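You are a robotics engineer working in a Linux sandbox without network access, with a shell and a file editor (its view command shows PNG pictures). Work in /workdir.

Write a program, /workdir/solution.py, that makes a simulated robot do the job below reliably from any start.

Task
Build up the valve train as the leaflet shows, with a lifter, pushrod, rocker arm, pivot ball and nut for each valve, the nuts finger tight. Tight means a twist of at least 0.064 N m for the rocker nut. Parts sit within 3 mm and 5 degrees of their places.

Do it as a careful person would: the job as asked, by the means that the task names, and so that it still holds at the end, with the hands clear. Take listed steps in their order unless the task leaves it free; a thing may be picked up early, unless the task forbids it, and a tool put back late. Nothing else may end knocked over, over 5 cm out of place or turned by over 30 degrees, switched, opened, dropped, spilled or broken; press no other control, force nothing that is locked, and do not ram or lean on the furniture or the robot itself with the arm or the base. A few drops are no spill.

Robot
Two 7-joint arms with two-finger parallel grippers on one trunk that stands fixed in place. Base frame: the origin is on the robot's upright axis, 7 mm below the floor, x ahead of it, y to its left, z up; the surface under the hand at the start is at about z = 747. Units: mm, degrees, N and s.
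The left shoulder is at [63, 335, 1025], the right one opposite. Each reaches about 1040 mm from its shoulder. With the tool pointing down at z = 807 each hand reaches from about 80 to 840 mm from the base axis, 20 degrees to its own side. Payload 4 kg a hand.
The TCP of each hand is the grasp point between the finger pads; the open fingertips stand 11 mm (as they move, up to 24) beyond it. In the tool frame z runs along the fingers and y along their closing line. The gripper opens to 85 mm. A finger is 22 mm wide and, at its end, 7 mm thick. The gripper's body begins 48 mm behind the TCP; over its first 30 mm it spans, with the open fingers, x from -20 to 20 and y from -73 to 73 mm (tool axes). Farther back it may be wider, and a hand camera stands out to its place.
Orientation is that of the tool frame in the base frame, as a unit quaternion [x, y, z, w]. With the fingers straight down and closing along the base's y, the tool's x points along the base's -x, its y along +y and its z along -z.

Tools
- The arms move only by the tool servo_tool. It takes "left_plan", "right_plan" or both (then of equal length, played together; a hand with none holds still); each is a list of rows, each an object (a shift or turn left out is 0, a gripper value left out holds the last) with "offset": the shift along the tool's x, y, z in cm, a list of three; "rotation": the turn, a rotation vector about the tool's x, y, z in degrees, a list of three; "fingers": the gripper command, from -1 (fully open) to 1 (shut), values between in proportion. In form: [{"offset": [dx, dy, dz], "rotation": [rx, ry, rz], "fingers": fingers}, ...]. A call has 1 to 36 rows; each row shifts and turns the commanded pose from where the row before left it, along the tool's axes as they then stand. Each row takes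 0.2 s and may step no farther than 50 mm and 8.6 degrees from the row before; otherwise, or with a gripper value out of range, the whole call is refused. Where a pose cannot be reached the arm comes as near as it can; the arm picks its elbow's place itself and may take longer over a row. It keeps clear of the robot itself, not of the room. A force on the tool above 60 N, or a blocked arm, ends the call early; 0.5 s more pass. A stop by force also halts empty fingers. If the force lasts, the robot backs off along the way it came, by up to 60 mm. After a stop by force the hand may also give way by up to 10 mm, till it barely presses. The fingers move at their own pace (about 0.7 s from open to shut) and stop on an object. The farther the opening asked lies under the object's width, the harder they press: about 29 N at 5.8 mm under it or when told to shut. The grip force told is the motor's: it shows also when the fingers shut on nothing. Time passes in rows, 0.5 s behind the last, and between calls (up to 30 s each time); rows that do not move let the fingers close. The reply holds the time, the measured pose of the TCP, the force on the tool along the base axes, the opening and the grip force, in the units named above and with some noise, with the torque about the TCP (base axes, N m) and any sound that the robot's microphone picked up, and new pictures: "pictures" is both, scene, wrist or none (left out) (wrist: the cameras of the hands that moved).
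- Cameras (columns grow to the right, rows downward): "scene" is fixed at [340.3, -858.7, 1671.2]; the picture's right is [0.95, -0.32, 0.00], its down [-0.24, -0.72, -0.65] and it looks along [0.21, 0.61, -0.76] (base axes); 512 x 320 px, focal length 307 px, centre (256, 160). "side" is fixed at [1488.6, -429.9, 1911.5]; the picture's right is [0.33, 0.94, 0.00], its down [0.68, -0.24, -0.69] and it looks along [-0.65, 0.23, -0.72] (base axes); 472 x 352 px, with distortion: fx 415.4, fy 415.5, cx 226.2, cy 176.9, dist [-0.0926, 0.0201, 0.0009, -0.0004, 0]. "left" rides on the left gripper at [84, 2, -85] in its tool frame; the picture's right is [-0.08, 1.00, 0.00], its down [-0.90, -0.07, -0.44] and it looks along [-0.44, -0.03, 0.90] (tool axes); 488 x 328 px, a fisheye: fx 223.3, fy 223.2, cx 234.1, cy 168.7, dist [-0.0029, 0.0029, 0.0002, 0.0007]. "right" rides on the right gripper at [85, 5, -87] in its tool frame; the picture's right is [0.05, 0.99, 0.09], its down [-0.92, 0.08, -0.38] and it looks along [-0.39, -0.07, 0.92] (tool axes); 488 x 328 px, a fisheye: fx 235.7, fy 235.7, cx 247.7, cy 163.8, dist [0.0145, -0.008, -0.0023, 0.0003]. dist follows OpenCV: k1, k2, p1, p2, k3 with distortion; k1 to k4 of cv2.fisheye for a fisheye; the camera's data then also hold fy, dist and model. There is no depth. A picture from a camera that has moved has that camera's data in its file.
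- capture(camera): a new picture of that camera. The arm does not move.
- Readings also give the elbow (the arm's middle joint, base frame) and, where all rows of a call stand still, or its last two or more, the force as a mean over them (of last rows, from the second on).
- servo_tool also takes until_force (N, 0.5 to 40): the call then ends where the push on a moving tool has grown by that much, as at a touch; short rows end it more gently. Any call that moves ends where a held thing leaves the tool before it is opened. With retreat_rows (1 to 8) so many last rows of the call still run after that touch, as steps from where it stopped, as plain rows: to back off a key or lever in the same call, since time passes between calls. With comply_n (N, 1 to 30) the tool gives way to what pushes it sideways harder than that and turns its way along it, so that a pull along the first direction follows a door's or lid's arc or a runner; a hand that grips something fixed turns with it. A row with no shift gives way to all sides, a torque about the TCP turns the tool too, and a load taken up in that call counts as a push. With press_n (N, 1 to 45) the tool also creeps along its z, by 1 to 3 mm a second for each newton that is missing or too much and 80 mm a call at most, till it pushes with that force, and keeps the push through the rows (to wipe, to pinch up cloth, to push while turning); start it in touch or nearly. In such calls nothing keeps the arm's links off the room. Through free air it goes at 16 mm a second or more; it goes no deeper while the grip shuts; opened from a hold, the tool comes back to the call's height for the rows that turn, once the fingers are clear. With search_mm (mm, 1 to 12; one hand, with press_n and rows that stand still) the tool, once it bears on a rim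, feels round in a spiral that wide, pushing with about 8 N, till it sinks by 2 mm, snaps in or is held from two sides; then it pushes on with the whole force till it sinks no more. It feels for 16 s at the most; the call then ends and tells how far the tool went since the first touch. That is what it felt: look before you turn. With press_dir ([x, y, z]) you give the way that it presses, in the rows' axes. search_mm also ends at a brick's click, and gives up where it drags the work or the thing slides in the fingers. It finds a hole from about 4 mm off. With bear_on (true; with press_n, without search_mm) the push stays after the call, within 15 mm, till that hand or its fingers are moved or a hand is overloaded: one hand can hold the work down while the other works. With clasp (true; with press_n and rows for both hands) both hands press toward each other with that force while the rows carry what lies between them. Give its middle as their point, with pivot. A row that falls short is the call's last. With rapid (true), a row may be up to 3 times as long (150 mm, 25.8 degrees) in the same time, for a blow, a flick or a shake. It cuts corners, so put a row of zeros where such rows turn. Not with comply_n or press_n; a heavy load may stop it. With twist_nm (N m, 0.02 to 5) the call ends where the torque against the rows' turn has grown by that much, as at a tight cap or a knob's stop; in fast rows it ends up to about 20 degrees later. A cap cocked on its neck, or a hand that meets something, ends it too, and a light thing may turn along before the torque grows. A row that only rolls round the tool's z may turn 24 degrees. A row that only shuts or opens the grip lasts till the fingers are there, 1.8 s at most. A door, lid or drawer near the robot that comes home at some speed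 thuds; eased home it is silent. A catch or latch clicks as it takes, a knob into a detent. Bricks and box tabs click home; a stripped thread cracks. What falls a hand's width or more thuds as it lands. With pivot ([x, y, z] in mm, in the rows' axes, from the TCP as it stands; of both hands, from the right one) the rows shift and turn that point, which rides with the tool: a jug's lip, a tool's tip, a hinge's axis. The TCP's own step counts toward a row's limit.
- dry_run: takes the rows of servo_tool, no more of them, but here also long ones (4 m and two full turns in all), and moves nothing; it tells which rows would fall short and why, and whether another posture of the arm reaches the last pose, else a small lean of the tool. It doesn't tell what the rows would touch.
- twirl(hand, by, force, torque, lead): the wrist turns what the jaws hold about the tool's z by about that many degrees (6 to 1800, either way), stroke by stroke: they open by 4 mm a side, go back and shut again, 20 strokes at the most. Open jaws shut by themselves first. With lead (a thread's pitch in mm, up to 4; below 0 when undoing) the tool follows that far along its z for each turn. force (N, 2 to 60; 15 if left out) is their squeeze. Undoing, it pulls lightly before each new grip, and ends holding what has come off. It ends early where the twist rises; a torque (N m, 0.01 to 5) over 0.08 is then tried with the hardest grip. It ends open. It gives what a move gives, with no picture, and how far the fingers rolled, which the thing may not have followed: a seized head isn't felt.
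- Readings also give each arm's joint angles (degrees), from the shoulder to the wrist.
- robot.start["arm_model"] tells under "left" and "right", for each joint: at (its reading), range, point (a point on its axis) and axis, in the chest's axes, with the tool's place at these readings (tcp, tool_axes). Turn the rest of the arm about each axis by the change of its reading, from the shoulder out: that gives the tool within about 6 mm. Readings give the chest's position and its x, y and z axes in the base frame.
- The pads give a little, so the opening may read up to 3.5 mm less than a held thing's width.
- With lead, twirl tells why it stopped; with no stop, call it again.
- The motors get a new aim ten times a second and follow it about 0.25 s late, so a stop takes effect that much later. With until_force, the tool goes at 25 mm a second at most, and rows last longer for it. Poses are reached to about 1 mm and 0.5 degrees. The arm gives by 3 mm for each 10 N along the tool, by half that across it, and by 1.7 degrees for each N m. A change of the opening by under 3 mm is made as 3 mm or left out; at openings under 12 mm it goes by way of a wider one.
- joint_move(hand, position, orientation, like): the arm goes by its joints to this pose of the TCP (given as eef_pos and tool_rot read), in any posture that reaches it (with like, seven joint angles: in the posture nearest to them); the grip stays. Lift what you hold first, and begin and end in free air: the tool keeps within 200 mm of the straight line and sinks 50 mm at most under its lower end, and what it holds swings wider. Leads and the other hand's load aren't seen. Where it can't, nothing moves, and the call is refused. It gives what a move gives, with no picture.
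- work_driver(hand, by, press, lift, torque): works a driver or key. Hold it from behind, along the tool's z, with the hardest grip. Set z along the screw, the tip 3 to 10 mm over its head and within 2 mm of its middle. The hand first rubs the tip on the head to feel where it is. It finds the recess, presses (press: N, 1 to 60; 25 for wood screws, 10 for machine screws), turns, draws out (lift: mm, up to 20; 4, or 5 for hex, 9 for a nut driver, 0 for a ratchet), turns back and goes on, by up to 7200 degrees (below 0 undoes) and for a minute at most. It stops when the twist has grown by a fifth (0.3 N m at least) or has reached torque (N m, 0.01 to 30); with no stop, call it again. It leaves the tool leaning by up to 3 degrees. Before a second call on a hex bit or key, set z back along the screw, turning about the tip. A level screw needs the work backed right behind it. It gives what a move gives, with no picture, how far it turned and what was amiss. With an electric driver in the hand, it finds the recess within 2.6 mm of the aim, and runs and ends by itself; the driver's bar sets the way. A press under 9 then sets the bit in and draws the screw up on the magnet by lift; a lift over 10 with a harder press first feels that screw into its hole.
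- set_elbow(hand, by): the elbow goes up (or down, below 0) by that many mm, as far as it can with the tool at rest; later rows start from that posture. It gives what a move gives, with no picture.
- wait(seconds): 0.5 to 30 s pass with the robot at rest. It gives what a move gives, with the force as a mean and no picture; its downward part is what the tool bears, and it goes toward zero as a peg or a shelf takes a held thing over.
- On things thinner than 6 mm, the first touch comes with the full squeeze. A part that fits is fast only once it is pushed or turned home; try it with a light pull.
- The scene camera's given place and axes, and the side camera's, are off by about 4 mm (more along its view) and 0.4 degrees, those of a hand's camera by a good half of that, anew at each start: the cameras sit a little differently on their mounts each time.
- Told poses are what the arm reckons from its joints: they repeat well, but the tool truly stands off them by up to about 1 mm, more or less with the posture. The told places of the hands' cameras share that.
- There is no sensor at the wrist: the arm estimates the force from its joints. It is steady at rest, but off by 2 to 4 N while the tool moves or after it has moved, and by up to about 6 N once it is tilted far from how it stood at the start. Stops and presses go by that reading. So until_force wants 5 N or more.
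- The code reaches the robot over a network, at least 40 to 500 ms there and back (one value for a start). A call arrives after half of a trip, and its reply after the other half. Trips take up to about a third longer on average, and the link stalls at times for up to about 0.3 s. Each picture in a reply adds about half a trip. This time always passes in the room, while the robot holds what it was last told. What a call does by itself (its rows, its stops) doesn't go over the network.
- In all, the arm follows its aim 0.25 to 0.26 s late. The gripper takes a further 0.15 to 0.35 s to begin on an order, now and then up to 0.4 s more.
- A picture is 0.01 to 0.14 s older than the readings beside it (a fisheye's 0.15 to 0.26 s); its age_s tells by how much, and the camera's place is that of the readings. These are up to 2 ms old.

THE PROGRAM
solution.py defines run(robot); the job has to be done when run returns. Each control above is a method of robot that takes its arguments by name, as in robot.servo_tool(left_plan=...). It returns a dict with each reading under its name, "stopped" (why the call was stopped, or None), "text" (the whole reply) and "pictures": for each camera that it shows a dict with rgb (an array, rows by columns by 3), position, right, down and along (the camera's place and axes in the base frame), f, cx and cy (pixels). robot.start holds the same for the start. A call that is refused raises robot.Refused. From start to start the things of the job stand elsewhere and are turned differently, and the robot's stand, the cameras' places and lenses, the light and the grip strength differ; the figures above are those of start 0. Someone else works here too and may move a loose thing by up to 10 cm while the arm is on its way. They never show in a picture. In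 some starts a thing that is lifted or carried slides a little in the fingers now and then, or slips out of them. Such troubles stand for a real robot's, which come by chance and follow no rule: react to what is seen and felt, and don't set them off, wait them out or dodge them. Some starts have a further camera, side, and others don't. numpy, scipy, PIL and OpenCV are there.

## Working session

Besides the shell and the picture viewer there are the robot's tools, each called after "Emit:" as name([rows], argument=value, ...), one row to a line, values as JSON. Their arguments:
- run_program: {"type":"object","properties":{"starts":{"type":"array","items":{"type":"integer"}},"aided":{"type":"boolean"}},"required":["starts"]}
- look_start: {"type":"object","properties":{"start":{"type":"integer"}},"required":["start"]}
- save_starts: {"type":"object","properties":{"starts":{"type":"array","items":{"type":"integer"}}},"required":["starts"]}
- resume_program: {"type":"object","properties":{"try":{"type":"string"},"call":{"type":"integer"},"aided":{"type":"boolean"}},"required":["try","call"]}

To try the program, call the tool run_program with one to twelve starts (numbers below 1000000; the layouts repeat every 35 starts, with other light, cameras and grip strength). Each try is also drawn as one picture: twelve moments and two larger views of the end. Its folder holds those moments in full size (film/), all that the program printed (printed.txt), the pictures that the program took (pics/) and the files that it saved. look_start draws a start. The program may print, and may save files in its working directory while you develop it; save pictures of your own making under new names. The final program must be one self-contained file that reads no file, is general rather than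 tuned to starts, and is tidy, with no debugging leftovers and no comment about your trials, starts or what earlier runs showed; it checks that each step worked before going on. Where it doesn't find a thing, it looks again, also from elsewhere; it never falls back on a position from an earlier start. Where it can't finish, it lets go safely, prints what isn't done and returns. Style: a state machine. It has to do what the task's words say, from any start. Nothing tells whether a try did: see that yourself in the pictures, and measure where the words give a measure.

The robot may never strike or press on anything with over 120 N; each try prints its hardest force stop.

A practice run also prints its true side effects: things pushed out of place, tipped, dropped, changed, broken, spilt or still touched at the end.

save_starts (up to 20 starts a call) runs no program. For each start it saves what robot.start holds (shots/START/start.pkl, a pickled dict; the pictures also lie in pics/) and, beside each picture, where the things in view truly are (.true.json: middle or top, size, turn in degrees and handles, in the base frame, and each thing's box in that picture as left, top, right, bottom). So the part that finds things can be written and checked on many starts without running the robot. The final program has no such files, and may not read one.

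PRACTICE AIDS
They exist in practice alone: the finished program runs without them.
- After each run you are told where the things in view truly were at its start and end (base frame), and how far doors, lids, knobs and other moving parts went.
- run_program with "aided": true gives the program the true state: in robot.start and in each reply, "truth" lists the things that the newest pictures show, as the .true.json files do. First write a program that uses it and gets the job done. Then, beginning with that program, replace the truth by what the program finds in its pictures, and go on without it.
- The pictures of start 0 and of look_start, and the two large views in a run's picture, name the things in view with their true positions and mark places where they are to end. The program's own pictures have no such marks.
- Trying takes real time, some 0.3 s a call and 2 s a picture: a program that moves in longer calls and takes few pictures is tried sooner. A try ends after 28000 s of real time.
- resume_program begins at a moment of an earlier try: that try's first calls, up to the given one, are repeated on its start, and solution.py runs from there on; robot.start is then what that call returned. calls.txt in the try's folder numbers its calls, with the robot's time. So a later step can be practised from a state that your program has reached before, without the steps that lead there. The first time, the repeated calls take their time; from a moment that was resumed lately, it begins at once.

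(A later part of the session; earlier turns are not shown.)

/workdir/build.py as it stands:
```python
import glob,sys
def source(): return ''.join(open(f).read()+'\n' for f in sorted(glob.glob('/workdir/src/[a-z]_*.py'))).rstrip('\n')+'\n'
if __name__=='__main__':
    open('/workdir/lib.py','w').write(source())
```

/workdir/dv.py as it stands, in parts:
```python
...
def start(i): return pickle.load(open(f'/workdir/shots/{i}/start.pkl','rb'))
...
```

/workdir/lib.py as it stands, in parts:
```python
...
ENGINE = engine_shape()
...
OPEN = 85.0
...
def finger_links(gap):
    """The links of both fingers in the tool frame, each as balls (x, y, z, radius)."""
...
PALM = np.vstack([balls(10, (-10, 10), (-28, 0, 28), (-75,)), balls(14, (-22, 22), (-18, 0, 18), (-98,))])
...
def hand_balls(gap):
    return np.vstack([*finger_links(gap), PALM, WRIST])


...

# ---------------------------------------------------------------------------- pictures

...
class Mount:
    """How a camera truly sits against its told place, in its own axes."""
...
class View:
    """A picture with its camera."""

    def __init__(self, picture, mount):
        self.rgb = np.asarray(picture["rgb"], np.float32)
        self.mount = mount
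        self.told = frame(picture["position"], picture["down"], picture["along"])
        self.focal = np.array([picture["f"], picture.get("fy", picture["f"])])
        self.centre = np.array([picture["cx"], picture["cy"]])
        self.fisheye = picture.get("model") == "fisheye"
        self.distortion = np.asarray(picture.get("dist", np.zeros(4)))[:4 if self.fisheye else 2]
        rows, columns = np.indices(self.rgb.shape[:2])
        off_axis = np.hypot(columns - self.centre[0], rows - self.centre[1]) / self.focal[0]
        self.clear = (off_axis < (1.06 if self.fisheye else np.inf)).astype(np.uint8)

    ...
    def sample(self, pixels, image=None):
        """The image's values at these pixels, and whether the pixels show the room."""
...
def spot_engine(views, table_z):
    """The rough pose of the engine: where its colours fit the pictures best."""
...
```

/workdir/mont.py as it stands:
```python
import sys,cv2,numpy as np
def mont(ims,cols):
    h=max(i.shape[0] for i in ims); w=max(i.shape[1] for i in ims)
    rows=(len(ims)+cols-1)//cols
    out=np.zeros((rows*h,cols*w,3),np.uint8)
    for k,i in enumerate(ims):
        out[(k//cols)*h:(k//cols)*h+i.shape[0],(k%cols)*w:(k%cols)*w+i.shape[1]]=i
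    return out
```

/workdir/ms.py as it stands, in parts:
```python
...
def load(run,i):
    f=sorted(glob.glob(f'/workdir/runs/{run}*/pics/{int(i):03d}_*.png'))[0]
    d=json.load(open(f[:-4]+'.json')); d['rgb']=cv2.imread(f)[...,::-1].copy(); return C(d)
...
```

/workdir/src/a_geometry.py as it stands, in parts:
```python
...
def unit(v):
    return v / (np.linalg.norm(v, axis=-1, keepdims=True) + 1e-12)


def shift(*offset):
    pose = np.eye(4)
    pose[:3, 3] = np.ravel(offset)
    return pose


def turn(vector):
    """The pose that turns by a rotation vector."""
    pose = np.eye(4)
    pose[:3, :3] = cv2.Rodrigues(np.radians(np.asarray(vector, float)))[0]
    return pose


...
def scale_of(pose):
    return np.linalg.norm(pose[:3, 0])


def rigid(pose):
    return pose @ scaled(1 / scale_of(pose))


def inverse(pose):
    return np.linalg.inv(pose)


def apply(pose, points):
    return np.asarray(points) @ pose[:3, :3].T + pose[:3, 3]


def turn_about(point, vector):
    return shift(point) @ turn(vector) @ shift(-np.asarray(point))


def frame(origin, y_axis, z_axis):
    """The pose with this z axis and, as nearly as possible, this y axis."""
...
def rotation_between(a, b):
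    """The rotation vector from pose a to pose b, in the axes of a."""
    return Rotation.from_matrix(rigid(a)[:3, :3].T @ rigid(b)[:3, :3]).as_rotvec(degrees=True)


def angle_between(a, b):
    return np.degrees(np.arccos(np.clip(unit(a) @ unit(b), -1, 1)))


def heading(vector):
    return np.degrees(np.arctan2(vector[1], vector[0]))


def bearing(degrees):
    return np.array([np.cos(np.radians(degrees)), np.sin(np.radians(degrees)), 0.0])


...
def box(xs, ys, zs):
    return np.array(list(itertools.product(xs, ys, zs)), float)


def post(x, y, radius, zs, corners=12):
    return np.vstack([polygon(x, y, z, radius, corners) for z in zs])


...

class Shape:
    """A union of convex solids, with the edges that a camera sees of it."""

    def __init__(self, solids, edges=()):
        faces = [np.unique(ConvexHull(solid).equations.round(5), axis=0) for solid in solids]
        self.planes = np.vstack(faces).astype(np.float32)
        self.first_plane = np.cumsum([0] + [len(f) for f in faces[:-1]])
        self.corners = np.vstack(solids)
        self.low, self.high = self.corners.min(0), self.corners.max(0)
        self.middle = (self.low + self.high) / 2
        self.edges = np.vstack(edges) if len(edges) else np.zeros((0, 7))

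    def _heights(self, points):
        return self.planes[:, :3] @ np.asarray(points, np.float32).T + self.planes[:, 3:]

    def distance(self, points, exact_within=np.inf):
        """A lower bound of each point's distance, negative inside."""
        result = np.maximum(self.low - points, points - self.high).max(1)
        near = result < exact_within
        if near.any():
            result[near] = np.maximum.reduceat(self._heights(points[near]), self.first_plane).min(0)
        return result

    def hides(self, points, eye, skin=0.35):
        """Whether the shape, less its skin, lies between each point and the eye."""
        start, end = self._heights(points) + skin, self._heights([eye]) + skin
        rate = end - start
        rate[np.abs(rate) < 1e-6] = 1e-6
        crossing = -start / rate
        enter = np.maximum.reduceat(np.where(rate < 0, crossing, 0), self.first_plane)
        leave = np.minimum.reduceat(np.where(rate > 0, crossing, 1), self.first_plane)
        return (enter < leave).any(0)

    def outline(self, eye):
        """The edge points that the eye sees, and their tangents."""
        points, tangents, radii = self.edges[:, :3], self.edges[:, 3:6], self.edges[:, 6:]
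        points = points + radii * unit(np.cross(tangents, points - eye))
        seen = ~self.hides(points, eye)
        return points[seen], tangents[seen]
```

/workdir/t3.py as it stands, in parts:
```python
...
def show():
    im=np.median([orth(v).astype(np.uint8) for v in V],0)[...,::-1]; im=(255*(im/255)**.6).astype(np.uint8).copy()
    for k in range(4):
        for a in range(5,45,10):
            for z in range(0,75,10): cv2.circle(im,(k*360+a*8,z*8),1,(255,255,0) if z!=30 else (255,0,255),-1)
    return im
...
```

View /workdir/v/a.png

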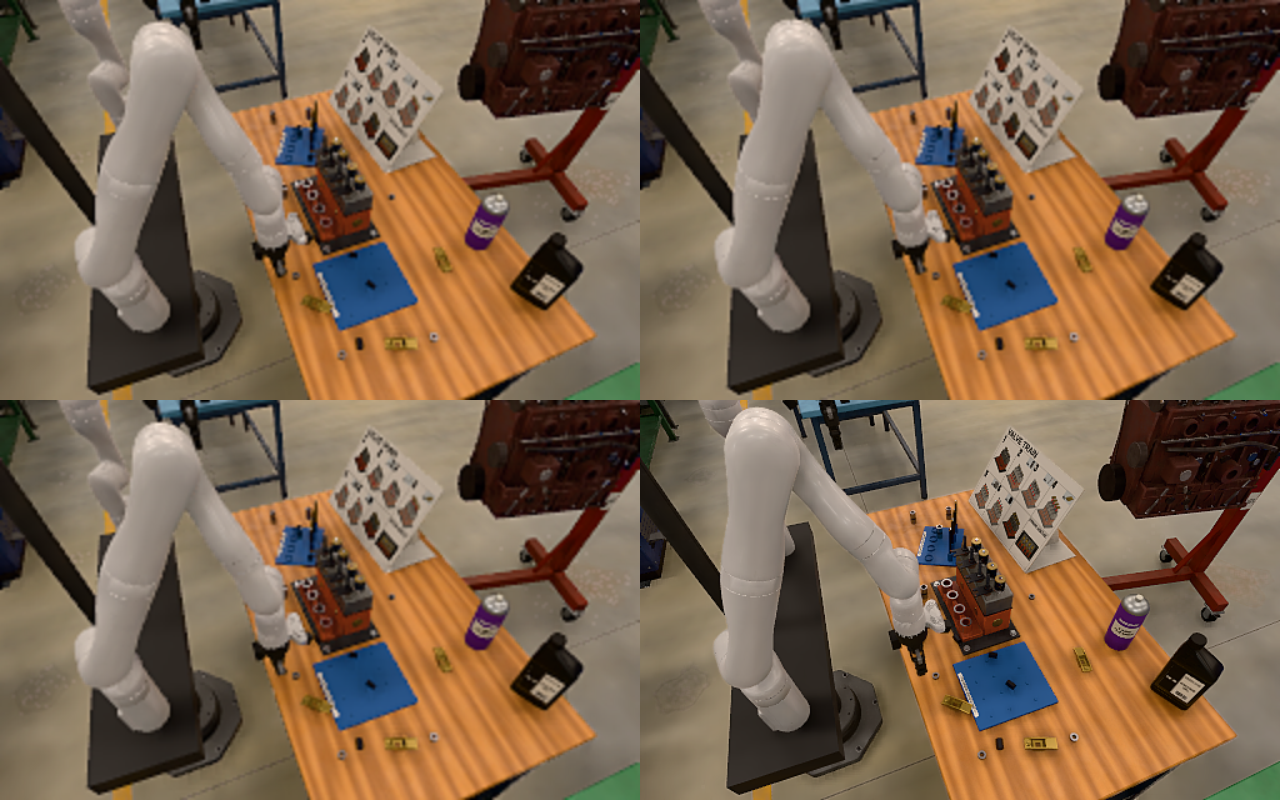

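```bash
cd /workdir && cat > t5.py <<'E'
from dv import *
d=start(0)
def fk(h,q):
    m=d['arm_model'][h];T=np.eye(4);P=[];A=[]
    for p,a,q0,qi in zip(m['point'],m['axis'],m['at'],q):
        P.append(apply(T,p));A.append(T[:3,:3]@a);T=T@turn_about(p,np.array(a)*(qi-q0))
    t=shift(m['tcp']);t[:3,:3]=np.array(m['tool_axes']).T;T=T@t
    A=np.array(A);P=np.array(P);J=np.vstack([np.cross(A,T[:3,3]-P).T*np.pi/180,A.T]);return T,J,P
def swivel(P):
    v=unit(P[5]-P[1]);u=unit(Z-v[2]*v);e=P[3]-P[1];return np.degrees(np.arctan2(e@np.cross(v,u),e@u))
for run in ('006','008','009','010'):
    L=[r for r in pickle.load(open(glob.glob(f'runs/{run}*/log.pkl')[0],'rb')) if 'left_eef_pos' in r]
    for a,b in zip(L,L[1:]):
        for h in('left','right'):
            q0=np.array(a[h+'_joint angles']);q1=np.array(b[h+'_joint angles'])
            if np.abs(q1-q0).max()<10: continue
            A,_,P0=fk(h,q0);B,_,P1=fk(h,q1);q=q0.copy();rv=rotation_between(A,B)
            for t in list(np.linspace(0,1,40))+[1,1]:
                G=A@turn(rv*t);G[:3,3]=A[:3,3]*(1-t)+B[:3,3]*t;T,J,P=fk(h,q)
                q+=np.linalg.pinv(J)@np.r_[G[:3,3]-T[:3,3],T[:3,:3]@rotation_between(T,G)]
            print(run,h[0],'sw %4.0f->%4.0f pred %4.0f'%(swivel(P0),swivel(P1),swivel(P)),q1,(q-q1).round())
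E
python t5.py
```

```text
006 r sw   21->  -9 pred   80 [ 11.2  13.5  31.6 101.6  -7.9  67.3  22.6] [ -72.   45. -139.   -2.   63.   32.  291.]
006 l sw   -0->  23 pred   10 [ 62.1  26.6  45.1  72.  -18.7  88.6 -19.8] [-13.  -3. -23.  -1.  10.  -2.  -8.]
006 l sw   23->  34 pred   34 [ 56.9  49.5  42.8  40.2 -26.4  89.5 -30.3] [-0. -0. -0. -0.  0. -0. -0.]
006 l sw   34->   5 pred   19 [ 48.3  66.   42.2   1.9 -30.3 101.9 -43.5] [ 0. -0. -0.  0.  0. -0.  0.]
006 l sw   10->  57 pred   51 [ 93.9  59.   70.3  76.9 -22.3  37.9 -44. ] [-2. -3. -6. -0.  9. -1. -7.]
006 l sw   57->  26 pred   82 [  93.4   64.    30.2   91.8   75.4   43.9 -146.8] [  20.   26.   50.    1. -104.  -22.   79.]
006 l sw   26->  16 pred   18 [  79.5   43.5   24.9  104.7   83.2   22.7 -131.7] [ 1.  0.  2.  0. -1. -1.  1.]
006 l sw   16-> -21 pred  -12 [  5.8  25.9 -45.4  98.9  41.7  38.7 -40.9] [ 12.  -4.  18.   0. -14.  -5.  11.]
006 l sw  -21-> -92 pred  -82 [-21.5  80.8 -97.1  70.   49.4  62.1  46.3] [ -0.  -5.   9.  -0. -10.  -4.   6.]
006 l sw  -92-> -75 pred  -77 [ 16.5  64.9 -79.1  26.   54.4  93.6  43.9] [-0.  0. -2. -0.  2.  0. -0.]
006 l sw  -75-> -36 pred  -38 [-20.2  29.4 -75.6  98.7  48.9  50.7 -40.7] [-1.  1. -2. -0.  2.  1. -2.]
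006 l sw  -36->-102 pred -102 [ -46.5   90.6 -105.2  120.5   58.1   36.3   25.5] [ 0.  0. -0.  0.  0.  0. -0.]
006 r sw   -9->  -5 pred   -5 [ 24.9  28.3  12.4 116.8  -9.6  36.1  44.9] [-1. -0. -1. -0.  1. -0. -1.]
006 r sw   -5->  -5 pred   -5 [ 32.5  18.7  15.1 114.8  -6.5  47.5  37. ] [-1. -0. -1. -0.  0. -0. -0.]
006 r sw   -5-> -11 pred  -11 [ 54.4  24.4  25.4  93.9 -11.3  64.2 -26.1] [-1. -0. -1. -0.  0. -0. -0.]
006 r sw  -11-> -23 pred  -23 [  68.1   28.2   47.    94.3  -21.9   67.2 -105.6] [ 0.  0.  0.  0. -0.  0.  0.]
006 r sw  -23-> -16 pred  -17 [ 60.5  25.8  34.8  93.8 -15.7  65.3 -66.9] [ 1.  0.  1.  0. -0.  0.  0.]
006 r sw  -16-> -11 pred  -11 [ 54.1  24.3  25.   93.9 -11.   64.1 -26.4] [-1. -0. -1. -0.  0. -0. -0.]
006 r sw  -11->  -1 pred   -1 [39.7 23.4  4.4 93.2 -1.9 63.3 55.2] [ 0. -0.  0.  0. -0.  0.  0.]
006 r sw   -1->  25 pred    9 [-29.2  37.2 -41.3 120.5 -61.3  42.3 136.9] [ 18.  -6.  26.   1. -10.  14.   8.]
006 r sw   25->  44 pred   44 [-38.4  67.7 -46.3 121.1 -68.6  50.1 166.3] [ 0. -0.  0.  0. -0.  0.  0.]
006 r sw   44->  32 pred   32 [-31.3  61.8 -35.  121.4 -74.2  61.1  80.7] [-0.  0. -0. -0.  0. -0. -0.]
006 l sw  -95->-128 pred -128 [ -59.5  107.6 -124.7  113.1   37.9   55.4   41. ] [ 0.  0. -0.  0.  0.  0. -0.]
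006 r sw   32->  10 pred   10 [ 22.5  25.3 -20.6  92.4   9.7  64.1  44.5] [ 0. -0.  0.  0. -0. -0.  0.]
006 r sw   10->   1 pred    1 [ 36.3  23.6  -0.4  93.1   0.   63.3 -36.4] [ 0. -0.  0.  0. -0.  0.  0.]
006 r sw    1->  -9 pred   -9 [  50.3   24.    19.7   93.6   -8.8   63.9 -118.3] [ 0.  0.  0.  0. -0.  0.  0.]
008 r sw   21->  -9 pred   80 [ 11.2  13.5  31.6 101.6  -7.9  67.3  22.6] [ -72.   45. -139.   -2.   63.   32.  291.]
008 l sw   -0->   2 pred    2 [58.  36.   4.2 95.8 34.7 36.9 98.9] [ 1.  0.  1.  0. -1. -0.  1.]
008 l sw    2->   7 pred    6 [62.2 44.3 10.8 99.3 37.7 25.3 91.8] [-1. -0. -1. -0.  1.  0. -1.]
008 l sw    7->   2 pred    2 [ 57.7  35.1   3.9  95.3  34.1  37.9 100. ] [ 1. -0.  1.  0. -1. -0.  1.]
008 l sw    2->   0 pred    1 [ 51.1  42.9   1.6  84.6  33.   38.6 106.2] [ 0. -0.  1.  0. -1. -0.  0.]
008 l sw    1->  -0 pred    0 [ 48.6  20.3   0.4 101.5  30.6  42.8 111.8] [ 1. -0.  1.  0. -1. -0.  0.]
008 l sw   -0->  -3 pred   -4 [ 28.8  34.   -4.4  80.8  17.1  49.6 138.5] [-1.  0. -1. -0.  1.  0. -0.]
008 l sw   -3->  -5 pred   -4 [ 27.6  31.5  -6.7  75.5  17.2  57.2 139.8] [ 1. -0.  1.  0. -1. -0.  0.]
008 l sw   -5->  -3 pred   -4 [ 39.1  23.3  -5.6  89.1  19.8  54.8 126.3] [-1.  0. -1. -0.  1.  0. -0.]
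008 l sw   -3->  -6 pred   -5 [ 41.6  42.3  -6.9  57.7  17.   71.  127.4] [ 0. -0.  1.  0. -1. -0.  0.]
008 l sw  -10->  -4 pred   -4 [ 16.   11.7 -14.3  92.9   2.6  75.8 149.3] [ 1. -0.  2.  0. -0. -0.  0.]
008 l sw   -4->  -1 pred   -1 [  7.4   6.6  -6.3  98.8   0.7  74.8 136. ] [ 0. -0.  0.  0. -0. -0.  0.]
008 l sw   -1-> -32 pred  -12 [-26.1  58.4 -37.4  84.9 -56.2  64.3 128.2] [ 12.  -6.  24.   1. -15.  14.   7.]
008 r sw   -9->  -4 pred   -5 [ 22.7  28.5   9.9 117.1  -8.9  35.3  44.2] [ 1.  0.  1.  0. -1.  0.  1.]
008 r sw   -3->  -3 pred   -3 [25.5 10.1 12.6 94.1 -2.8 76.3 38.3] [-0. -0. -0. -0.  0. -0. -0.]
008 r sw   -3-> -15 pred  -14 [ 31.6  45.7  21.   46.5 -15.1  89.9 -14.2] [-0. -0. -1. -0.  1. -0. -0.]
009 r sw  -15-> -15 pred  -15 [ 31.1  45.4  20.6  42.  -14.4  94.1 -15.1] [ 0.  0.  0.  0. -0.  0.  0.]
009 r sw  -15->  -6 pred   -6 [17.6 11.  25.1 97.4 -4.7 72.9  8.3] [ 2.  0.  2.  0. -0.  0.  0.]
009 r sw   -6->  -9 pred   -9 [ 10.7  31.9  18.9 118.8 -18.4  32.2  21.1] [-1. -0. -1. -0.  1. -0. -1.]
009 r sw   -9->  -6 pred   -6 [19.  10.4 26.7 94.7 -4.6 76.3  8.3] [-0. -0. -0. -0.  0. -0. -0.]
009 r sw   -6-> -14 pred  -14 [ 31.7  44.9  19.9  48.3 -14.2  88.9 -14.9] [-0. -0. -0. -0.  0. -0. -0.]
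009 r sw  -14-> -14 pred  -14 [ 30.7  44.4  19.5  41.  -13.7  96.  -15.9] [ 0.  0.  0.  0. -0.  0.  0.]
009 r sw  -14->  -7 pred   -7 [ 8.8 12.8 24.4 92.2 -5.6 76.2 18.5] [ 2.  0.  2.  0. -1.  0.  1.]
009 r sw   -7->  21 pred   -3 [-63.2  61.5 -23.3  68.2 -24.2  78.  125.9] [ 13.  -3.  28.   1. -20.   9.  13.]
009 r sw   22-> -16 pred  -15 [ 15.1  42.6  24.9 108.1  29.   48.2  51. ] [-0. -0. -1. -0.  0.  0. -0.]
009 r sw  -16-> -12 pred  -12 [-13.9  33.4  23.4 111.  -19.9  39.4  27.6] [-0. -0. -0. -0.  0. -0. -0.]
009 r sw  -12->  -9 pred  -10 [-8.8 15.2 28.6 87.  -7.1 79.5 16. ] [ 1.  0.  2.  0. -0.  0.  0.]
009 r sw   -9->  -8 pred   -8 [ 29.2  43.9  12.5  47.4  -8.6  89.1 -17.7] [-0. -0. -0. -0.  0. -0. -0.]
009 r sw   -1-> -23 pred  -25 [  36.7   45.4   31.3   50.7  -20.9   87.8 -161.4] [ 1.  0.  2.  0. -2.  0.  1.]
010 r sw  -23->  46 pred  -33 [  6.3  52.6 -55.1  48.7  41.8  93.  107.7] [  34.   -5.   98.    2.  -71.   -3. -324.]
010 r sw   46->  37 pred   44 [  9.   50.1 -44.8  48.4  33.8  90.9  97.7] [-2.  2. -8. -0.  6.  2. -3.]
010 r sw   37->   9 pred   18 [ 20.4  44.6 -10.6  49.6   8.3  86.   -9.9] [ -4.   1. -11.  -0.   8.   1.  -4.]
010 r sw    9-> -12 pred  -10 [  31.6   44.5   17.7   50.   -11.4   86.6 -119.5] [-1. -0. -3. -0.  2. -0. -1.]
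```

```bash
cd /workdir
cat >> src/c_vision.py <<'E'

def mask_fingers(view, gap):
    """Marks the pixels that the hand's own fingers cover."""
    placing = inverse(view.pose) @ view.tool
    for part in (*finger_links(gap), PALM):
        hull = part[:, None, :3] + (part[:, None, 3:] + 0.5) * box((-1, 1), (-1, 1), (-1, 1))
        pixels = view.lens(apply(placing, hull.reshape(-1, 3)))
        cv2.fillConvexPoly(view.clear, cv2.convexHull(pixels.round().astype(np.int32)), 0)


def spot_pads(views):
    """Roughly how a hand camera is shifted, from where its open fingers show."""
    light = box((11,), (-46.4, 46.4), range(-24, 7, 3))
    dark = np.vstack([box((-7, 0, 7), (-42.5, 42.5), range(-22, 8, 5)), box((11,), (-47, -45, 45, 47), (-31,))])
    shifts = box(range(-9, 10), range(-9, 10), range(-12, 13, 2))
    score = 0
    for view in views:
        placing, shade = inverse(view.told) @ view.tool, np.log(view.rgb.mean(2) + 10)
        a, b = (view.sample(view.lens(apply(placing, p) - shifts[:, None]), shade)[0] for p in (light, dark))
        score = score + a.mean(1) - b.mean(1) - 2 * a.std(1) - 2 * b.std(1)
    return np.concatenate([shifts[score.argmax()], np.zeros(3)])
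E
python - <<'E'
import re
p='/workdir/src/c_vision.py';s=open(p).read()
s=s.replace("def __init__(self, picture, mount):","def __init__(self, picture, mount, tool=None):").replace("        self.mount = mount\n","        self.mount, self.tool = mount, tool\n")
open(p,'w').write(s)
p='/workdir/src/a_geometry.py';s=open(p).read()
a=s.index('class Shape:')
s=s[:a]+'''class Shape:
    """A union of convex solids, with the edges that a camera sees of it."""

    BEVELS = unit(np.delete(box((-1, 0, 1), (-1, 0, 1), (-1, 0, 1)), 13, axis=0))

    def __init__(self, solids, edges=()):
        faces = [np.unique(ConvexHull(solid).equations.round(5), axis=0) for solid in solids]
        bevels = [np.column_stack([self.BEVELS, -(solid @ self.BEVELS.T).max(0)]) for solid in solids]
        self.faces = self._packed(faces)
        self.bevelled = self._packed([np.vstack(pair) for pair in zip(faces, bevels)])
        self.corners = np.vstack(solids)
        self.low, self.high = self.corners.min(0), self.corners.max(0)
        self.edges = np.vstack(edges) if len(edges) else np.zeros((0, 7))

    @staticmethod
    def _packed(plane_sets):
        return np.vstack(plane_sets).astype(np.float32), np.cumsum([0] + [len(p) for p in plane_sets[:-1]])

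    @staticmethod
    def _heights(planes, points):
        return planes[:, :3] @ np.asarray(points, np.float32).T + planes[:, 3:]

    def distance(self, points, exact_within=np.inf):
        """A lower bound of each point's distance, negative inside."""
        planes, firsts = self.bevelled
        result = np.maximum(self.low - points, points - self.high).max(1)
        near = result < exact_within
        if near.any():
            result[near] = np.maximum.reduceat(self._heights(planes, points[near]), firsts).min(0)
        return result

    def hides(self, points, eye, skin=0.35):
        """Whether the shape, less its skin, lies between each point and the eye."""
        planes, firsts = self.faces
        start = self._heights(planes, points) + skin
        rate = self._heights(planes, [eye]) + skin - start
        rate[np.abs(rate) < 1e-6] = 1e-6
        crossing = -start / rate
        enter = np.maximum.reduceat(np.where(rate < 0, crossing, 0), firsts)
        leave = np.minimum.reduceat(np.where(rate > 0, crossing, 1), firsts)
        return (enter < leave).any(0)

    def outline(self, eye):
        """The edge points that the eye sees, and their tangents."""
        points, tangents, radii = self.edges[:, :3], self.edges[:, 3:6], self.edges[:, 6:]
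        points = points + radii * unit(np.cross(tangents, points - eye))
        seen = ~self.hides(points, eye)
        return points[seen], tangents[seen]
'''
open(p,'w').write(s)
E
cat > src/d_arm.py <<'E'
# ---------------------------------------------------------------------------- the arms

UPPER_ARM, FOREARM, HAND = 420.8, 314.3, 309.5
NEAREST, FARTHEST = 270.0, 728.0
ROWS_PER_CALL = 36


class Trouble(Exception):
    """A step did not go as planned."""


class Link:
    """The robot, with its newest readings."""

    def __init__(self, robot):
        self.robot = robot
        self.readings = dict(robot.start)

    def call(self, control, **arguments):
        reply = getattr(self.robot, control)(**arguments)
        self.readings.update(reply)
        return reply


def glide(start, goal, step=45.0, turn_step=8.0, long_way=False):
    """Poses on the straight way from start to goal, both included."""
    axis = np.cross(start[:3, 2], goal[:3, 2])
    swing = unit(axis) * angle_between(start[:3, 2], goal[:3, 2])
    roll = rotation_between(turn(swing) @ start, goal)[2]
    roll -= long_way * np.copysign(360, roll)
    way = goal[:3, 3] - start[:3, 3]
    count = np.ceil(max(1, np.linalg.norm(way) / step, np.hypot(np.linalg.norm(swing), roll) / turn_step))
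    share = np.linspace(0, 1, int(count) + 1)[:, None]
    poses = np.tile(start, (len(share), 1, 1))
    poses[:, :3, 3] += share * way
    poses[:, :3, :3] = (Rotation.from_rotvec(share * swing, degrees=True).as_matrix() @ start[:3, :3]
                        @ Rotation.from_rotvec(share * roll * Z, degrees=True).as_matrix())
    return poses


class Arm:
    """One arm with its gripper and camera."""

    def __init__(self, link, side):
        self.link, self.side = link, side
        self.mount = Mount()
        self.opening = OPEN
        model = link.readings["arm_model"][side]
        self.shoulder = np.array([*model["point"][0][:2], 0]) + link.readings["chest position"]
        self.roll_sign = np.sign(np.dot(model["axis"][6], model["tool_axes"][2]))
        self.first_view = View(link.readings["pictures"][side], self.mount, self.pose)
        self.camera = inverse(self.pose) @ self.first_view.told

    def reading(self, name):
        return np.array(self.link.readings[f"{self.side}_{name}"], float)

    @property
    def pose(self):
        return shift(self.reading("eef_pos")) @ turn(Rotation.from_quat(self.reading("tool_rot")).as_rotvec(True))

    @property
    def gap(self):
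        return float(self.reading("finger_gap"))

    @property
    def roll(self):
        return self.roll_sign * self.reading("joint angles")[6]

    def postures(self, poses):
        """For each tool pose, with the elbow up: the elbow, the wrist and the three wrist angles."""
        wrist = poses[:, :3, 3] - HAND * poses[:, :3, 2]
        span = np.clip(np.linalg.norm(wrist - self.shoulder, axis=1, keepdims=True), NEAREST, FARTHEST)
        out = unit(wrist - self.shoulder)
        cosine = (UPPER_ARM ** 2 + span ** 2 - FOREARM ** 2) / (2 * UPPER_ARM * span)
        elbow = self.shoulder + UPPER_ARM * (cosine * out + np.sqrt(1 - cosine ** 2) * unit(Z - out[:, 2:] * out))
        along, across = unit(wrist - elbow), unit(np.cross(Z, out))
        bend = np.stack([np.cross(across, along), across, along], 1) @ poses[:, :3, :3]
        angles = (np.arctan2(bend[:, 1, 2], bend[:, 0, 2]), np.arccos(np.clip(bend[:, 2, 2], -1, 1)),
                  np.arctan2(-bend[:, 2, 1], bend[:, 2, 0]))
        return elbow, wrist, np.degrees(np.column_stack(angles))

    def strain(self, poses):
        """How near each pose brings the arm to a limit: 0 is at ease, over 1 is out of reach."""
        _, wrist, angles = self.postures(poses)
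        span = np.linalg.norm(wrist - self.shoulder, axis=1)
        twist, bend, roll = np.abs(angles).T
        spare = [(FARTHEST - span) / 30, (span - NEAREST) / 50, (140 - twist) / 50,
                 (bend - 10) / 12, (113 - bend) / 10, (168 - roll) / 30]
        return np.maximum(1 - np.min(spare, axis=0), 0)

    def can_follow(self, poses, roll=None):
        """Whether the arm gets along these poses, starting with its last joint at this angle."""
        strain, angles = self.strain(poses), self.postures(poses)[2]
        angles[0, 2] = angles[0, 2] if roll is None else roll
        return strain[1:].max() <= max(1.05, strain[0] + 0.05) and np.abs(np.diff(angles, axis=0)).max() < 90

    def drawn_in(self, pose):
        """The pose, moved level toward the shoulder if it lies beyond reach."""
        out = pose[:3, 3] - HAND * pose[:3, 2] - self.shoulder
        excess = np.hypot(*out[:2]) - np.sqrt(max((FARTHEST - 5) ** 2 - out[2] ** 2, 0))
        return shift(-max(excess, 0) * bearing(heading(out))) @ pose

    def follow(self, poses, gap=None, rest=0, **options):
        """Moves through the poses, of which the first is the present one, then rests for some rows."""
        rows = [{"offset": list(a[:3, :3].T @ (b[:3, 3] - a[:3, 3]) / 10), "rotation": list(rotation_between(a, b))}
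                for a, b in zip(poses, poses[1:])] + [{"offset": [0, 0, 0]} for _ in range(rest)]
        if gap is not None and gap != self.opening:
            self.opening = gap
            rows[0]["fingers"] = 1 - 2 * gap / OPEN
        for first in range(0, len(rows), ROWS_PER_CALL):
            last = first + ROWS_PER_CALL >= len(rows)
            extras = {name: value for name, value in options.items() if last or name != "pictures"}
            reply = self.link.call("servo_tool", **{f"{self.side}_plan": rows[first:first + ROWS_PER_CALL]}, **extras)
            if reply["stopped"]:
                break
        return reply

    def move(self, goal, step=45.0, turn_step=8.0, **options):
        return self.follow(glide(self.pose, goal, step, turn_step), **options)

    def miss(self, goal):
        """How far the tool is from a pose, a degree counting as a millimetre."""
        return max(np.linalg.norm(goal[:3, 3] - self.pose[:3, 3]), np.linalg.norm(rotation_between(self.pose, goal)))

    def raise_elbow(self):
        sag = self.postures(self.pose[None])[0][0, 2] - self.reading("elbow")[2]
        if sag > 30:
            self.link.call("set_elbow", hand=self.side, by=float(sag))

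    def look(self):
        reply = self.follow([], rest=2, pictures="wrist")
        if self.side not in reply["pictures"]:
            reply = self.link.call("capture", camera=self.side)
        view = View(reply["pictures"][self.side], self.mount, self.pose)
        mask_fingers(view, round(self.gap))
        return view
E
cat > src/e_bench.py <<'E'
# ---------------------------------------------------------------------------- the bench

TRAVEL_MARGIN = 15.0
TALLEST_THING = 260.0
TRUNK = Shape([box((-50, 170), (-460, 460), (650, 760)), post(0, 0, 45, (760, 2000)),
               post(60, 330, 60, (760, 1090)), post(60, -330, 60, (760, 1090))])


class Bench:
    """What is known of the work and of the things about it."""

    def __init__(self, engine):
        self.engine = engine
        self.trays = []
        self.parts = []
        self.clutter = None

    @property
    def table_z(self):
        return self.engine[2, 3]

    def solids(self, without=()):
        parts = [(part.kind.shape, part.pose) for part in self.parts if part not in without]
        return [(ENGINE, self.engine), (TRUNK, np.eye(4)), *self.trays, *parts]

    def room(self, centres, radii, without=()):
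        """The free room about each ball, exact up to the travel margin."""
        room = centres[:, 2] - self.table_z
        if self.clutter is None:
            room = room - TALLEST_THING
        else:
            room = np.minimum(room, self.clutter.distance(centres))
        for shape, pose in self.solids(without):
            scale, corners = scale_of(pose), apply(pose, box(*zip(shape.low, shape.high)))
            near = np.maximum(corners.min(0) - centres, centres - corners.max(0)).max(1) < radii + TRAVEL_MARGIN
            if near.any():
                found = shape.distance(apply(inverse(pose), centres[near]), (radii[near] + TRAVEL_MARGIN) / scale)
                room[near] = np.minimum(room[near], scale * found)
        return np.minimum(room - radii, TRAVEL_MARGIN)

    def clearance(self, arm, poses, hand, without=()):
        """For each tool pose, the least room left about the hand's balls and the forearm."""
        poses = np.reshape(poses, (-1, 4, 4))
        elbow, wrist, _ = arm.postures(poses)
        forearm = wrist[:, None] + np.linspace(0.15, 1, 6)[:, None] * (elbow - wrist)[:, None]
        centres = np.concatenate([hand[:, :3] @ poses[:, :3, :3].swapaxes(1, 2) + poses[:, None, :3, 3], forearm], 1)
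        radii = np.tile(np.concatenate([hand[:, 3], np.full(6, 55.0)]), len(poses))
        return self.room(centres.reshape(-1, 3), radii, without).reshape(len(poses), -1).min(1)

    def route(self, arm, start, goal, hand, without=(), roll=None):
        """The lowest free way between two tool poses as a list of poses, or None."""
        at_start, at_goal = self.clearance(arm, [start, goal], hand, without) - 1

        def leg(a, b, margin, roll=None):
            for long_way in (False, True):
                dense = glide(a, b, 12, 4, long_way)
                if arm.can_follow(dense, roll):
                    free = self.clearance(arm, dense, hand, without).min() >= margin
                    return list(glide(a, b, long_way=long_way)) if free else None
            return None

        direct = leg(start, goal, min(at_start, at_goal), roll)
        if direct:
            return direct
        for level in np.arange(max(start[2, 3], goal[2, 3]), self.table_z + 520, 40):
            a, b = (arm.drawn_in(shift(0, 0, level - pose[2, 3]) @ pose) for pose in (start, goal))
            across = leg(a, b, TRAVEL_MARGIN - 1, roll)
            up = across and leg(start, a, at_start, roll)
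            down = up and leg(b, goal, at_goal)
            if down:
                return up + across + down
        return None

    def travel(self, arm, goal, hand, without=(), gap=None):
        way = self.route(arm, arm.pose, goal, hand, without, arm.roll)
        if way is None:
            raise Trouble("no free way for the hand")
        reply = arm.follow(way, gap)
        if reply["stopped"] or arm.miss(goal) > 10:
            raise Trouble(f"the hand fell short: {reply['stopped']}")
        arm.raise_elbow()

    def vantages(self, arm, target, distance, sight=-Z, facing=None):
        """Tool poses from which the hand camera sees the target about along the line of sight, best first."""
        lens = inverse(arm.camera @ turn(8 * X))
        poses, costs = [], []
        for tilt, around in [(0, 0), *itertools.product((10, 20, 30, 42), range(0, 360, 30))]:
            along = frame(target, Y, sight)[:3, :3] @ turn(tilt * bearing(around))[:3, 2]
            for yaw in range(0, 360, 20):
                poses.append(frame(target - distance * along, bearing(yaw), along) @ lens)
                costs.append(tilt + (0 if facing is None else 0.2 * angle_between(bearing(yaw), facing)))
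        poses = np.array(poses)
        strain = arm.strain(poses)
        costs = costs + 8 * strain + 0.03 * np.abs(arm.postures(poses)[2][:, 2] - arm.roll)
        for i in np.argsort(costs):
            if strain[i] < 0.9 and self.clearance(arm, poses[i], hand_balls(OPEN))[0] >= TRAVEL_MARGIN - 1:
                yield poses[i]

    def look_at(self, arm, target, distance, sight=-Z, facing=None):
        for pose in itertools.islice(self.vantages(arm, target, distance, sight, facing), 8):
            if self.route(arm, arm.pose, pose, hand_balls(OPEN), roll=arm.roll):
                self.travel(arm, pose, hand_balls(OPEN), gap=OPEN)
                return arm.look()
        return None
E
cat > devlog.py <<'E'
"""dev wrapper: logs every reply"""
import pickle,sys,time,cv2,numpy as np,traceback
class Logged:
    def __init__(s,r): s.r=r; s.start=r.start; s.Refused=r.Refused; s.f=open('log.pkl','wb'); s.n=0; s.t=0; s.put('start',{},r.start)
    def put(s,name,args,rep):
        rep=dict(rep); s.t=rep.get('time_s',s.t)
        rep['pictures']={k:dict(p,rgb=cv2.imencode('.png',np.ascontiguousarray(p['rgb']))[1]) for k,p in rep.get('pictures',{}).items()}
        pickle.dump((name,args,rep,time.time()),s.f); s.f.flush()
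    def __getattr__(s,name):
        def f(**a):
            rep=getattr(s.r,name)(**a); s.n+=1; s.put(name,a,rep); return rep
        return f
def read(path):
    out=[]
    with open(path,'rb') as f:
        while True:
            try: e=pickle.load(f)
            except EOFError: break
            for p in e[2].get('pictures',{}).values(): p['rgb']=cv2.imdecode(p['rgb'],1)
            out.append(e)
    return out
E
cat > solution.py <<'E'
import sys
sys.path.insert(0,'/workdir')
from lib import *
import devlog,traceback,time,pickle
def run(robot):
    sys.stdout=open('out.txt','w',buffering=1); np.set_printoptions(precision=1,suppress=True,linewidth=170)
    robot=devlog.Logged(robot)
    try: go(robot)
    except Exception: traceback.print_exc(file=sys.stdout)
def go(robot):
    link=Link(robot); arms=[Arm(link,s) for s in('left','right')]
    E,sc=spot_engine([a.first_view for a in arms]+[View(robot.start['pictures']['scene'],Mount())],740)
    bench=Bench(E); R=rigid(E); print(time.time(),E[:3,3],sc)
    def park(arm):
        s=np.sign(arm.shoulder[1]); p=arm.shoulder+330*bearing(65*s); p[2]=bench.table_z+400
        bench.travel(arm,frame(p,bearing(65*s-90),-Z),hand_balls(OPEN)); rep(arm,'park')
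    def rep(arm,t): print(robot.n,robot.t,arm.side,t,arm.pose[:3,3],arm.reading('joint angles'),arm.postures(arm.pose[None])[2][0],arm.postures(arm.pose[None])[0][0]-arm.reading('elbow'))
    for a in arms: a.mount.error=spot_pads([a.first_view])
    park(arms[0])
    for arm in arms[::-1]:
        s=np.sign(arm.shoulder[1]); order=[(-170,0),(-170,210),(-170,420),(110,420),(110,210),(110,0)]
        for x,y in order:
            v=bench.look_at(arm,apply(R,(x,s*y,0)),410,facing=-X); rep(arm,(x,y,v is not None and apply(inverse(R),v.pose[:3,3])))
        v=bench.look_at(arm,apply(R,(0,0,170)),250,sight=unit(np.array([.5,-.4*s,-1])),facing=-s*Y); rep(arm,('e1',v is not None))
        v=bench.look_at(arm,apply(R,(0,0,170)),250,sight=unit(np.array([.2,0,-1])),facing=s*Y); rep(arm,('e2',v is not None))
        park(arm)
    for c in('scene','side'):
        if c in robot.start['pictures']: robot.capture(camera=c)
    print(time.time())
E
python build.py
```

```text
(no output)
```

Emit:
run_program(starts=[0,6,13], aided=true)

```text
start 0: the program ran to its end; ended at 95 s after 37 calls; force stops 0; side effects: none; picture: runs/012_start0/film.png
truly, at the start (base frame, mm): hydraulic lifter middle [613.0, 186.0, 782.0], turned -143.0 degrees; pushrod middle [677.0, 194.0, 827.0], turned -115.0 degrees; pressed rocker arm middle [465.0, -449.0, 757.0], turned -131.0 degrees; pivot ball middle [438.0, -351.0, 753.0], turned 163.0 degrees; hydraulic lifter middle [486.0, -66.0, 772.0], turned -49.0 degrees; pushrod middle [656.0, 149.0, 827.0], turned -115.0 degrees; pressed rocker arm middle [425.0, -227.0, 756.0], turned -39.0 degrees; pivot ball middle [481.0, -587.0, 753.0], turned -159.0 degrees; hydraulic lifter middle [680.0, 291.0, 772.0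], turned 44.0 degrees; pushrod middle [635.0, 104.0, 827.0], turned -115.0 degrees; pressed rocker arm middle [622.0, -608.0, 756.0], turned -109.0 degrees; pivot ball middle [705.0, -620.0, 753.0], turned 98.0 degrees; hydraulic lifter middle [546.0, 312.0, 772.0], turned -84.0 degrees; pushrod middle [614.0, 59.0, 827.0], turned -115.0 degrees; pressed rocker arm middle [835.0, -436.0, 756.0], turned -11.0 degrees; pivot ball middle [805.0, -181.0, 753.0], turned -176.0 degrees
truly, at the end (base frame, mm): hydraulic lifter middle [613.0, 186.0, 782.0], turned -143.0 degrees; pushrod middle [677.0, 194.0, 827.0], turned -115.0 degrees; pressed rocker arm middle [465.0, -449.0, 757.0], turned -131.0 degrees; pivot ball middle [438.0, -351.0, 753.0], turned 163.0 degrees; hydraulic lifter middle [486.0, -66.0, 772.0], turned -49.0 degrees; pushrod middle [656.0, 149.0, 827.0], turned -115.0 degrees; pressed rocker arm middle [425.0, -227.0, 756.0], turned -39.0 degrees; pivot ball middle [481.0, -587.0, 753.0], turned -159.0 degrees; hydraulic lifter middle [680.0, 291.0, 772.0], turned 44.0 degrees; pushrod middle [635.0, 104.0, 827.0], turned -115.0 degrees; pressed rocker arm middle [622.0, -608.0, 756.0], turned -109.0 degrees; pivot ball middle [705.0, -620.0, 753.0], turned 98.0 degrees; hydraulic lifter middle [546.0, 312.0, 772.0], turned -84.0 degrees; pushrod middle [614.0, 59.0, 827.0], turned -115.0 degrees; pressed rocker arm middle [835.0, -436.0, 756.0], turned -11.0 degrees; pivot ball middle [805.0, -181.0, 753.0], turned -176.0 degrees

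start 6: the program ran to its end; ended at 87 s after 40 calls; force stops 0; side effects: none; picture: runs/012_start6/film.png
truly, at the start (base frame, mm): hydraulic lifter middle [574.0, 667.0, 765.0], turned 79.0 degrees; pushrod middle [502.0, 633.0, 823.0], turned -82.0 degrees; pressed rocker arm middle [331.0, 186.0, 748.0], turned -159.0 degrees; pivot ball middle [543.0, 83.0, 744.0], turned -83.0 degrees; hydraulic lifter middle [336.0, 304.0, 765.0], turned -127.0 degrees; pushrod middle [509.0, 581.0, 823.0], turned -82.0 degrees; pressed rocker arm middle [687.0, -26.0, 748.0], turned 123.0 degrees; pivot ball middle [356.0, -190.0, 744.0], turned 84.0 degrees; hydraulic lifter middle [456.0, 384.0, 773.0], turned 76.0 degrees; pushrod middle [515.0, 528.0, 823.0], turned -82.0 degrees; pressed rocker arm middle [528.0, -199.0, 748.0], turned 55.0 degrees; pivot ball middle [688.0, 264.0, 744.0], turned -90.0 degrees; hydraulic lifter middle [296.0, 656.0, 765.0], turned -95.0 degrees; pushrod middle [522.0, 476.0, 823.0], turned -82.0 degrees; pressed rocker arm middle [413.0, 122.0, 755.0], turned -123.0 degrees; pivot ball middle [675.0, 190.0, 744.0], turned -130.0 degrees
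truly, at the end (base frame, mm): hydraulic lifter middle [574.0, 667.0, 765.0], turned 79.0 degrees; pushrod middle [502.0, 633.0, 823.0], turned -82.0 degrees; pressed rocker arm middle [331.0, 186.0, 748.0], turned -159.0 degrees; pivot ball middle [543.0, 83.0, 744.0], turned -83.0 degrees; hydraulic lifter middle [336.0, 304.0, 765.0], turned -127.0 degrees; pushrod middle [509.0, 581.0, 823.0], turned -82.0 degrees; pressed rocker arm middle [687.0, -26.0, 748.0], turned 123.0 degrees; pivot ball middle [356.0, -190.0, 744.0], turned 84.0 degrees; hydraulic lifter middle [456.0, 384.0, 773.0], turned 76.0 degrees; pushrod middle [515.0, 528.0, 823.0], turned -82.0 degrees; pressed rocker arm middle [528.0, -199.0, 748.0], turned 55.0 degrees; pivot ball middle [688.0, 264.0, 744.0], turned -90.0 degrees; hydraulic lifter middle [296.0, 656.0, 765.0], turned -95.0 degrees; pushrod middle [522.0, 476.0, 823.0], turned -82.0 degrees; pressed rocker arm middle [413.0, 122.0, 755.0], turned -123.0 degrees; pivot ball middle [675.0, 190.0, 744.0], turned -130.0 degrees

start 13: the program ran to its end; ended at 99 s after 42 calls; force stops 0; side effects: none; picture: runs/012_start13/film.png
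truly, at the start (base frame, mm): hydraulic lifter middle [616.0, 350.0, 773.0], turned -47.0 degrees; pushrod middle [724.0, 387.0, 820.0], turned -89.0 degrees; pressed rocker arm middle [892.0, -217.0, 746.0], turned 12.0 degrees; pivot ball middle [544.0, -90.0, 743.0], turned 7.0 degrees; hydraulic lifter middle [780.0, 325.0, 763.0], turned -1.0 degrees; pushrod middle [725.0, 335.0, 820.0], turned -89.0 degrees; pressed rocker arm middle [613.0, -244.0, 757.0], turned -172.0 degrees; pivot ball middle [500.0, -24.0, 743.0], turned 89.0 degrees; hydraulic lifter middle [565.0, -17.0, 763.0], turned -89.0 degrees; pushrod middle [725.0, 283.0, 820.0], turned -89.0 degrees; pressed rocker arm middle [645.0, -429.0, 746.0], turned 131.0 degrees; pivot ball middle [689.0, -350.0, 753.0], turned -147.0 degrees; hydraulic lifter middle [522.0, 68.0, 763.0], turned -24.0 degrees; pushrod middle [726.0, 231.0, 820.0], turned -89.0 degrees; pressed rocker arm middle [702.0, -205.0, 757.0], turned 1.0 degrees; pivot ball middle [769.0, -405.0, 746.0], turned -115.0 degrees
truly, at the end (base frame, mm): hydraulic lifter middle [616.0, 350.0, 773.0], turned -47.0 degrees; pushrod middle [724.0, 387.0, 820.0], turned -89.0 degrees; pressed rocker arm middle [892.0, -217.0, 746.0], turned 12.0 degrees; pivot ball middle [544.0, -90.0, 743.0], turned 7.0 degrees; hydraulic lifter middle [780.0, 325.0, 763.0], turned -1.0 degrees; pushrod middle [725.0, 335.0, 820.0], turned -89.0 degrees; pressed rocker arm middle [613.0, -244.0, 757.0], turned -172.0 degrees; pivot ball middle [500.0, -24.0, 743.0], turned 89.0 degrees; hydraulic lifter middle [565.0, -17.0, 763.0], turned -89.0 degrees; pushrod middle [725.0, 283.0, 820.0], turned -89.0 degrees; pressed rocker arm middle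 [645.0, -429.0, 746.0], turned 131.0 degrees; pivot ball middle [689.0, -350.0, 753.0], turned -147.0 degrees; hydraulic lifter middle [522.0, 68.0, 763.0], turned -24.0 degrees; pushrod middle [726.0, 231.0, 820.0], turned -89.0 degrees; pressed rocker arm middle [702.0, -205.0, 757.0], turned 1.0 degrees; pivot ball middle [769.0, -405.0, 746.0], turned -115.0 degrees
```

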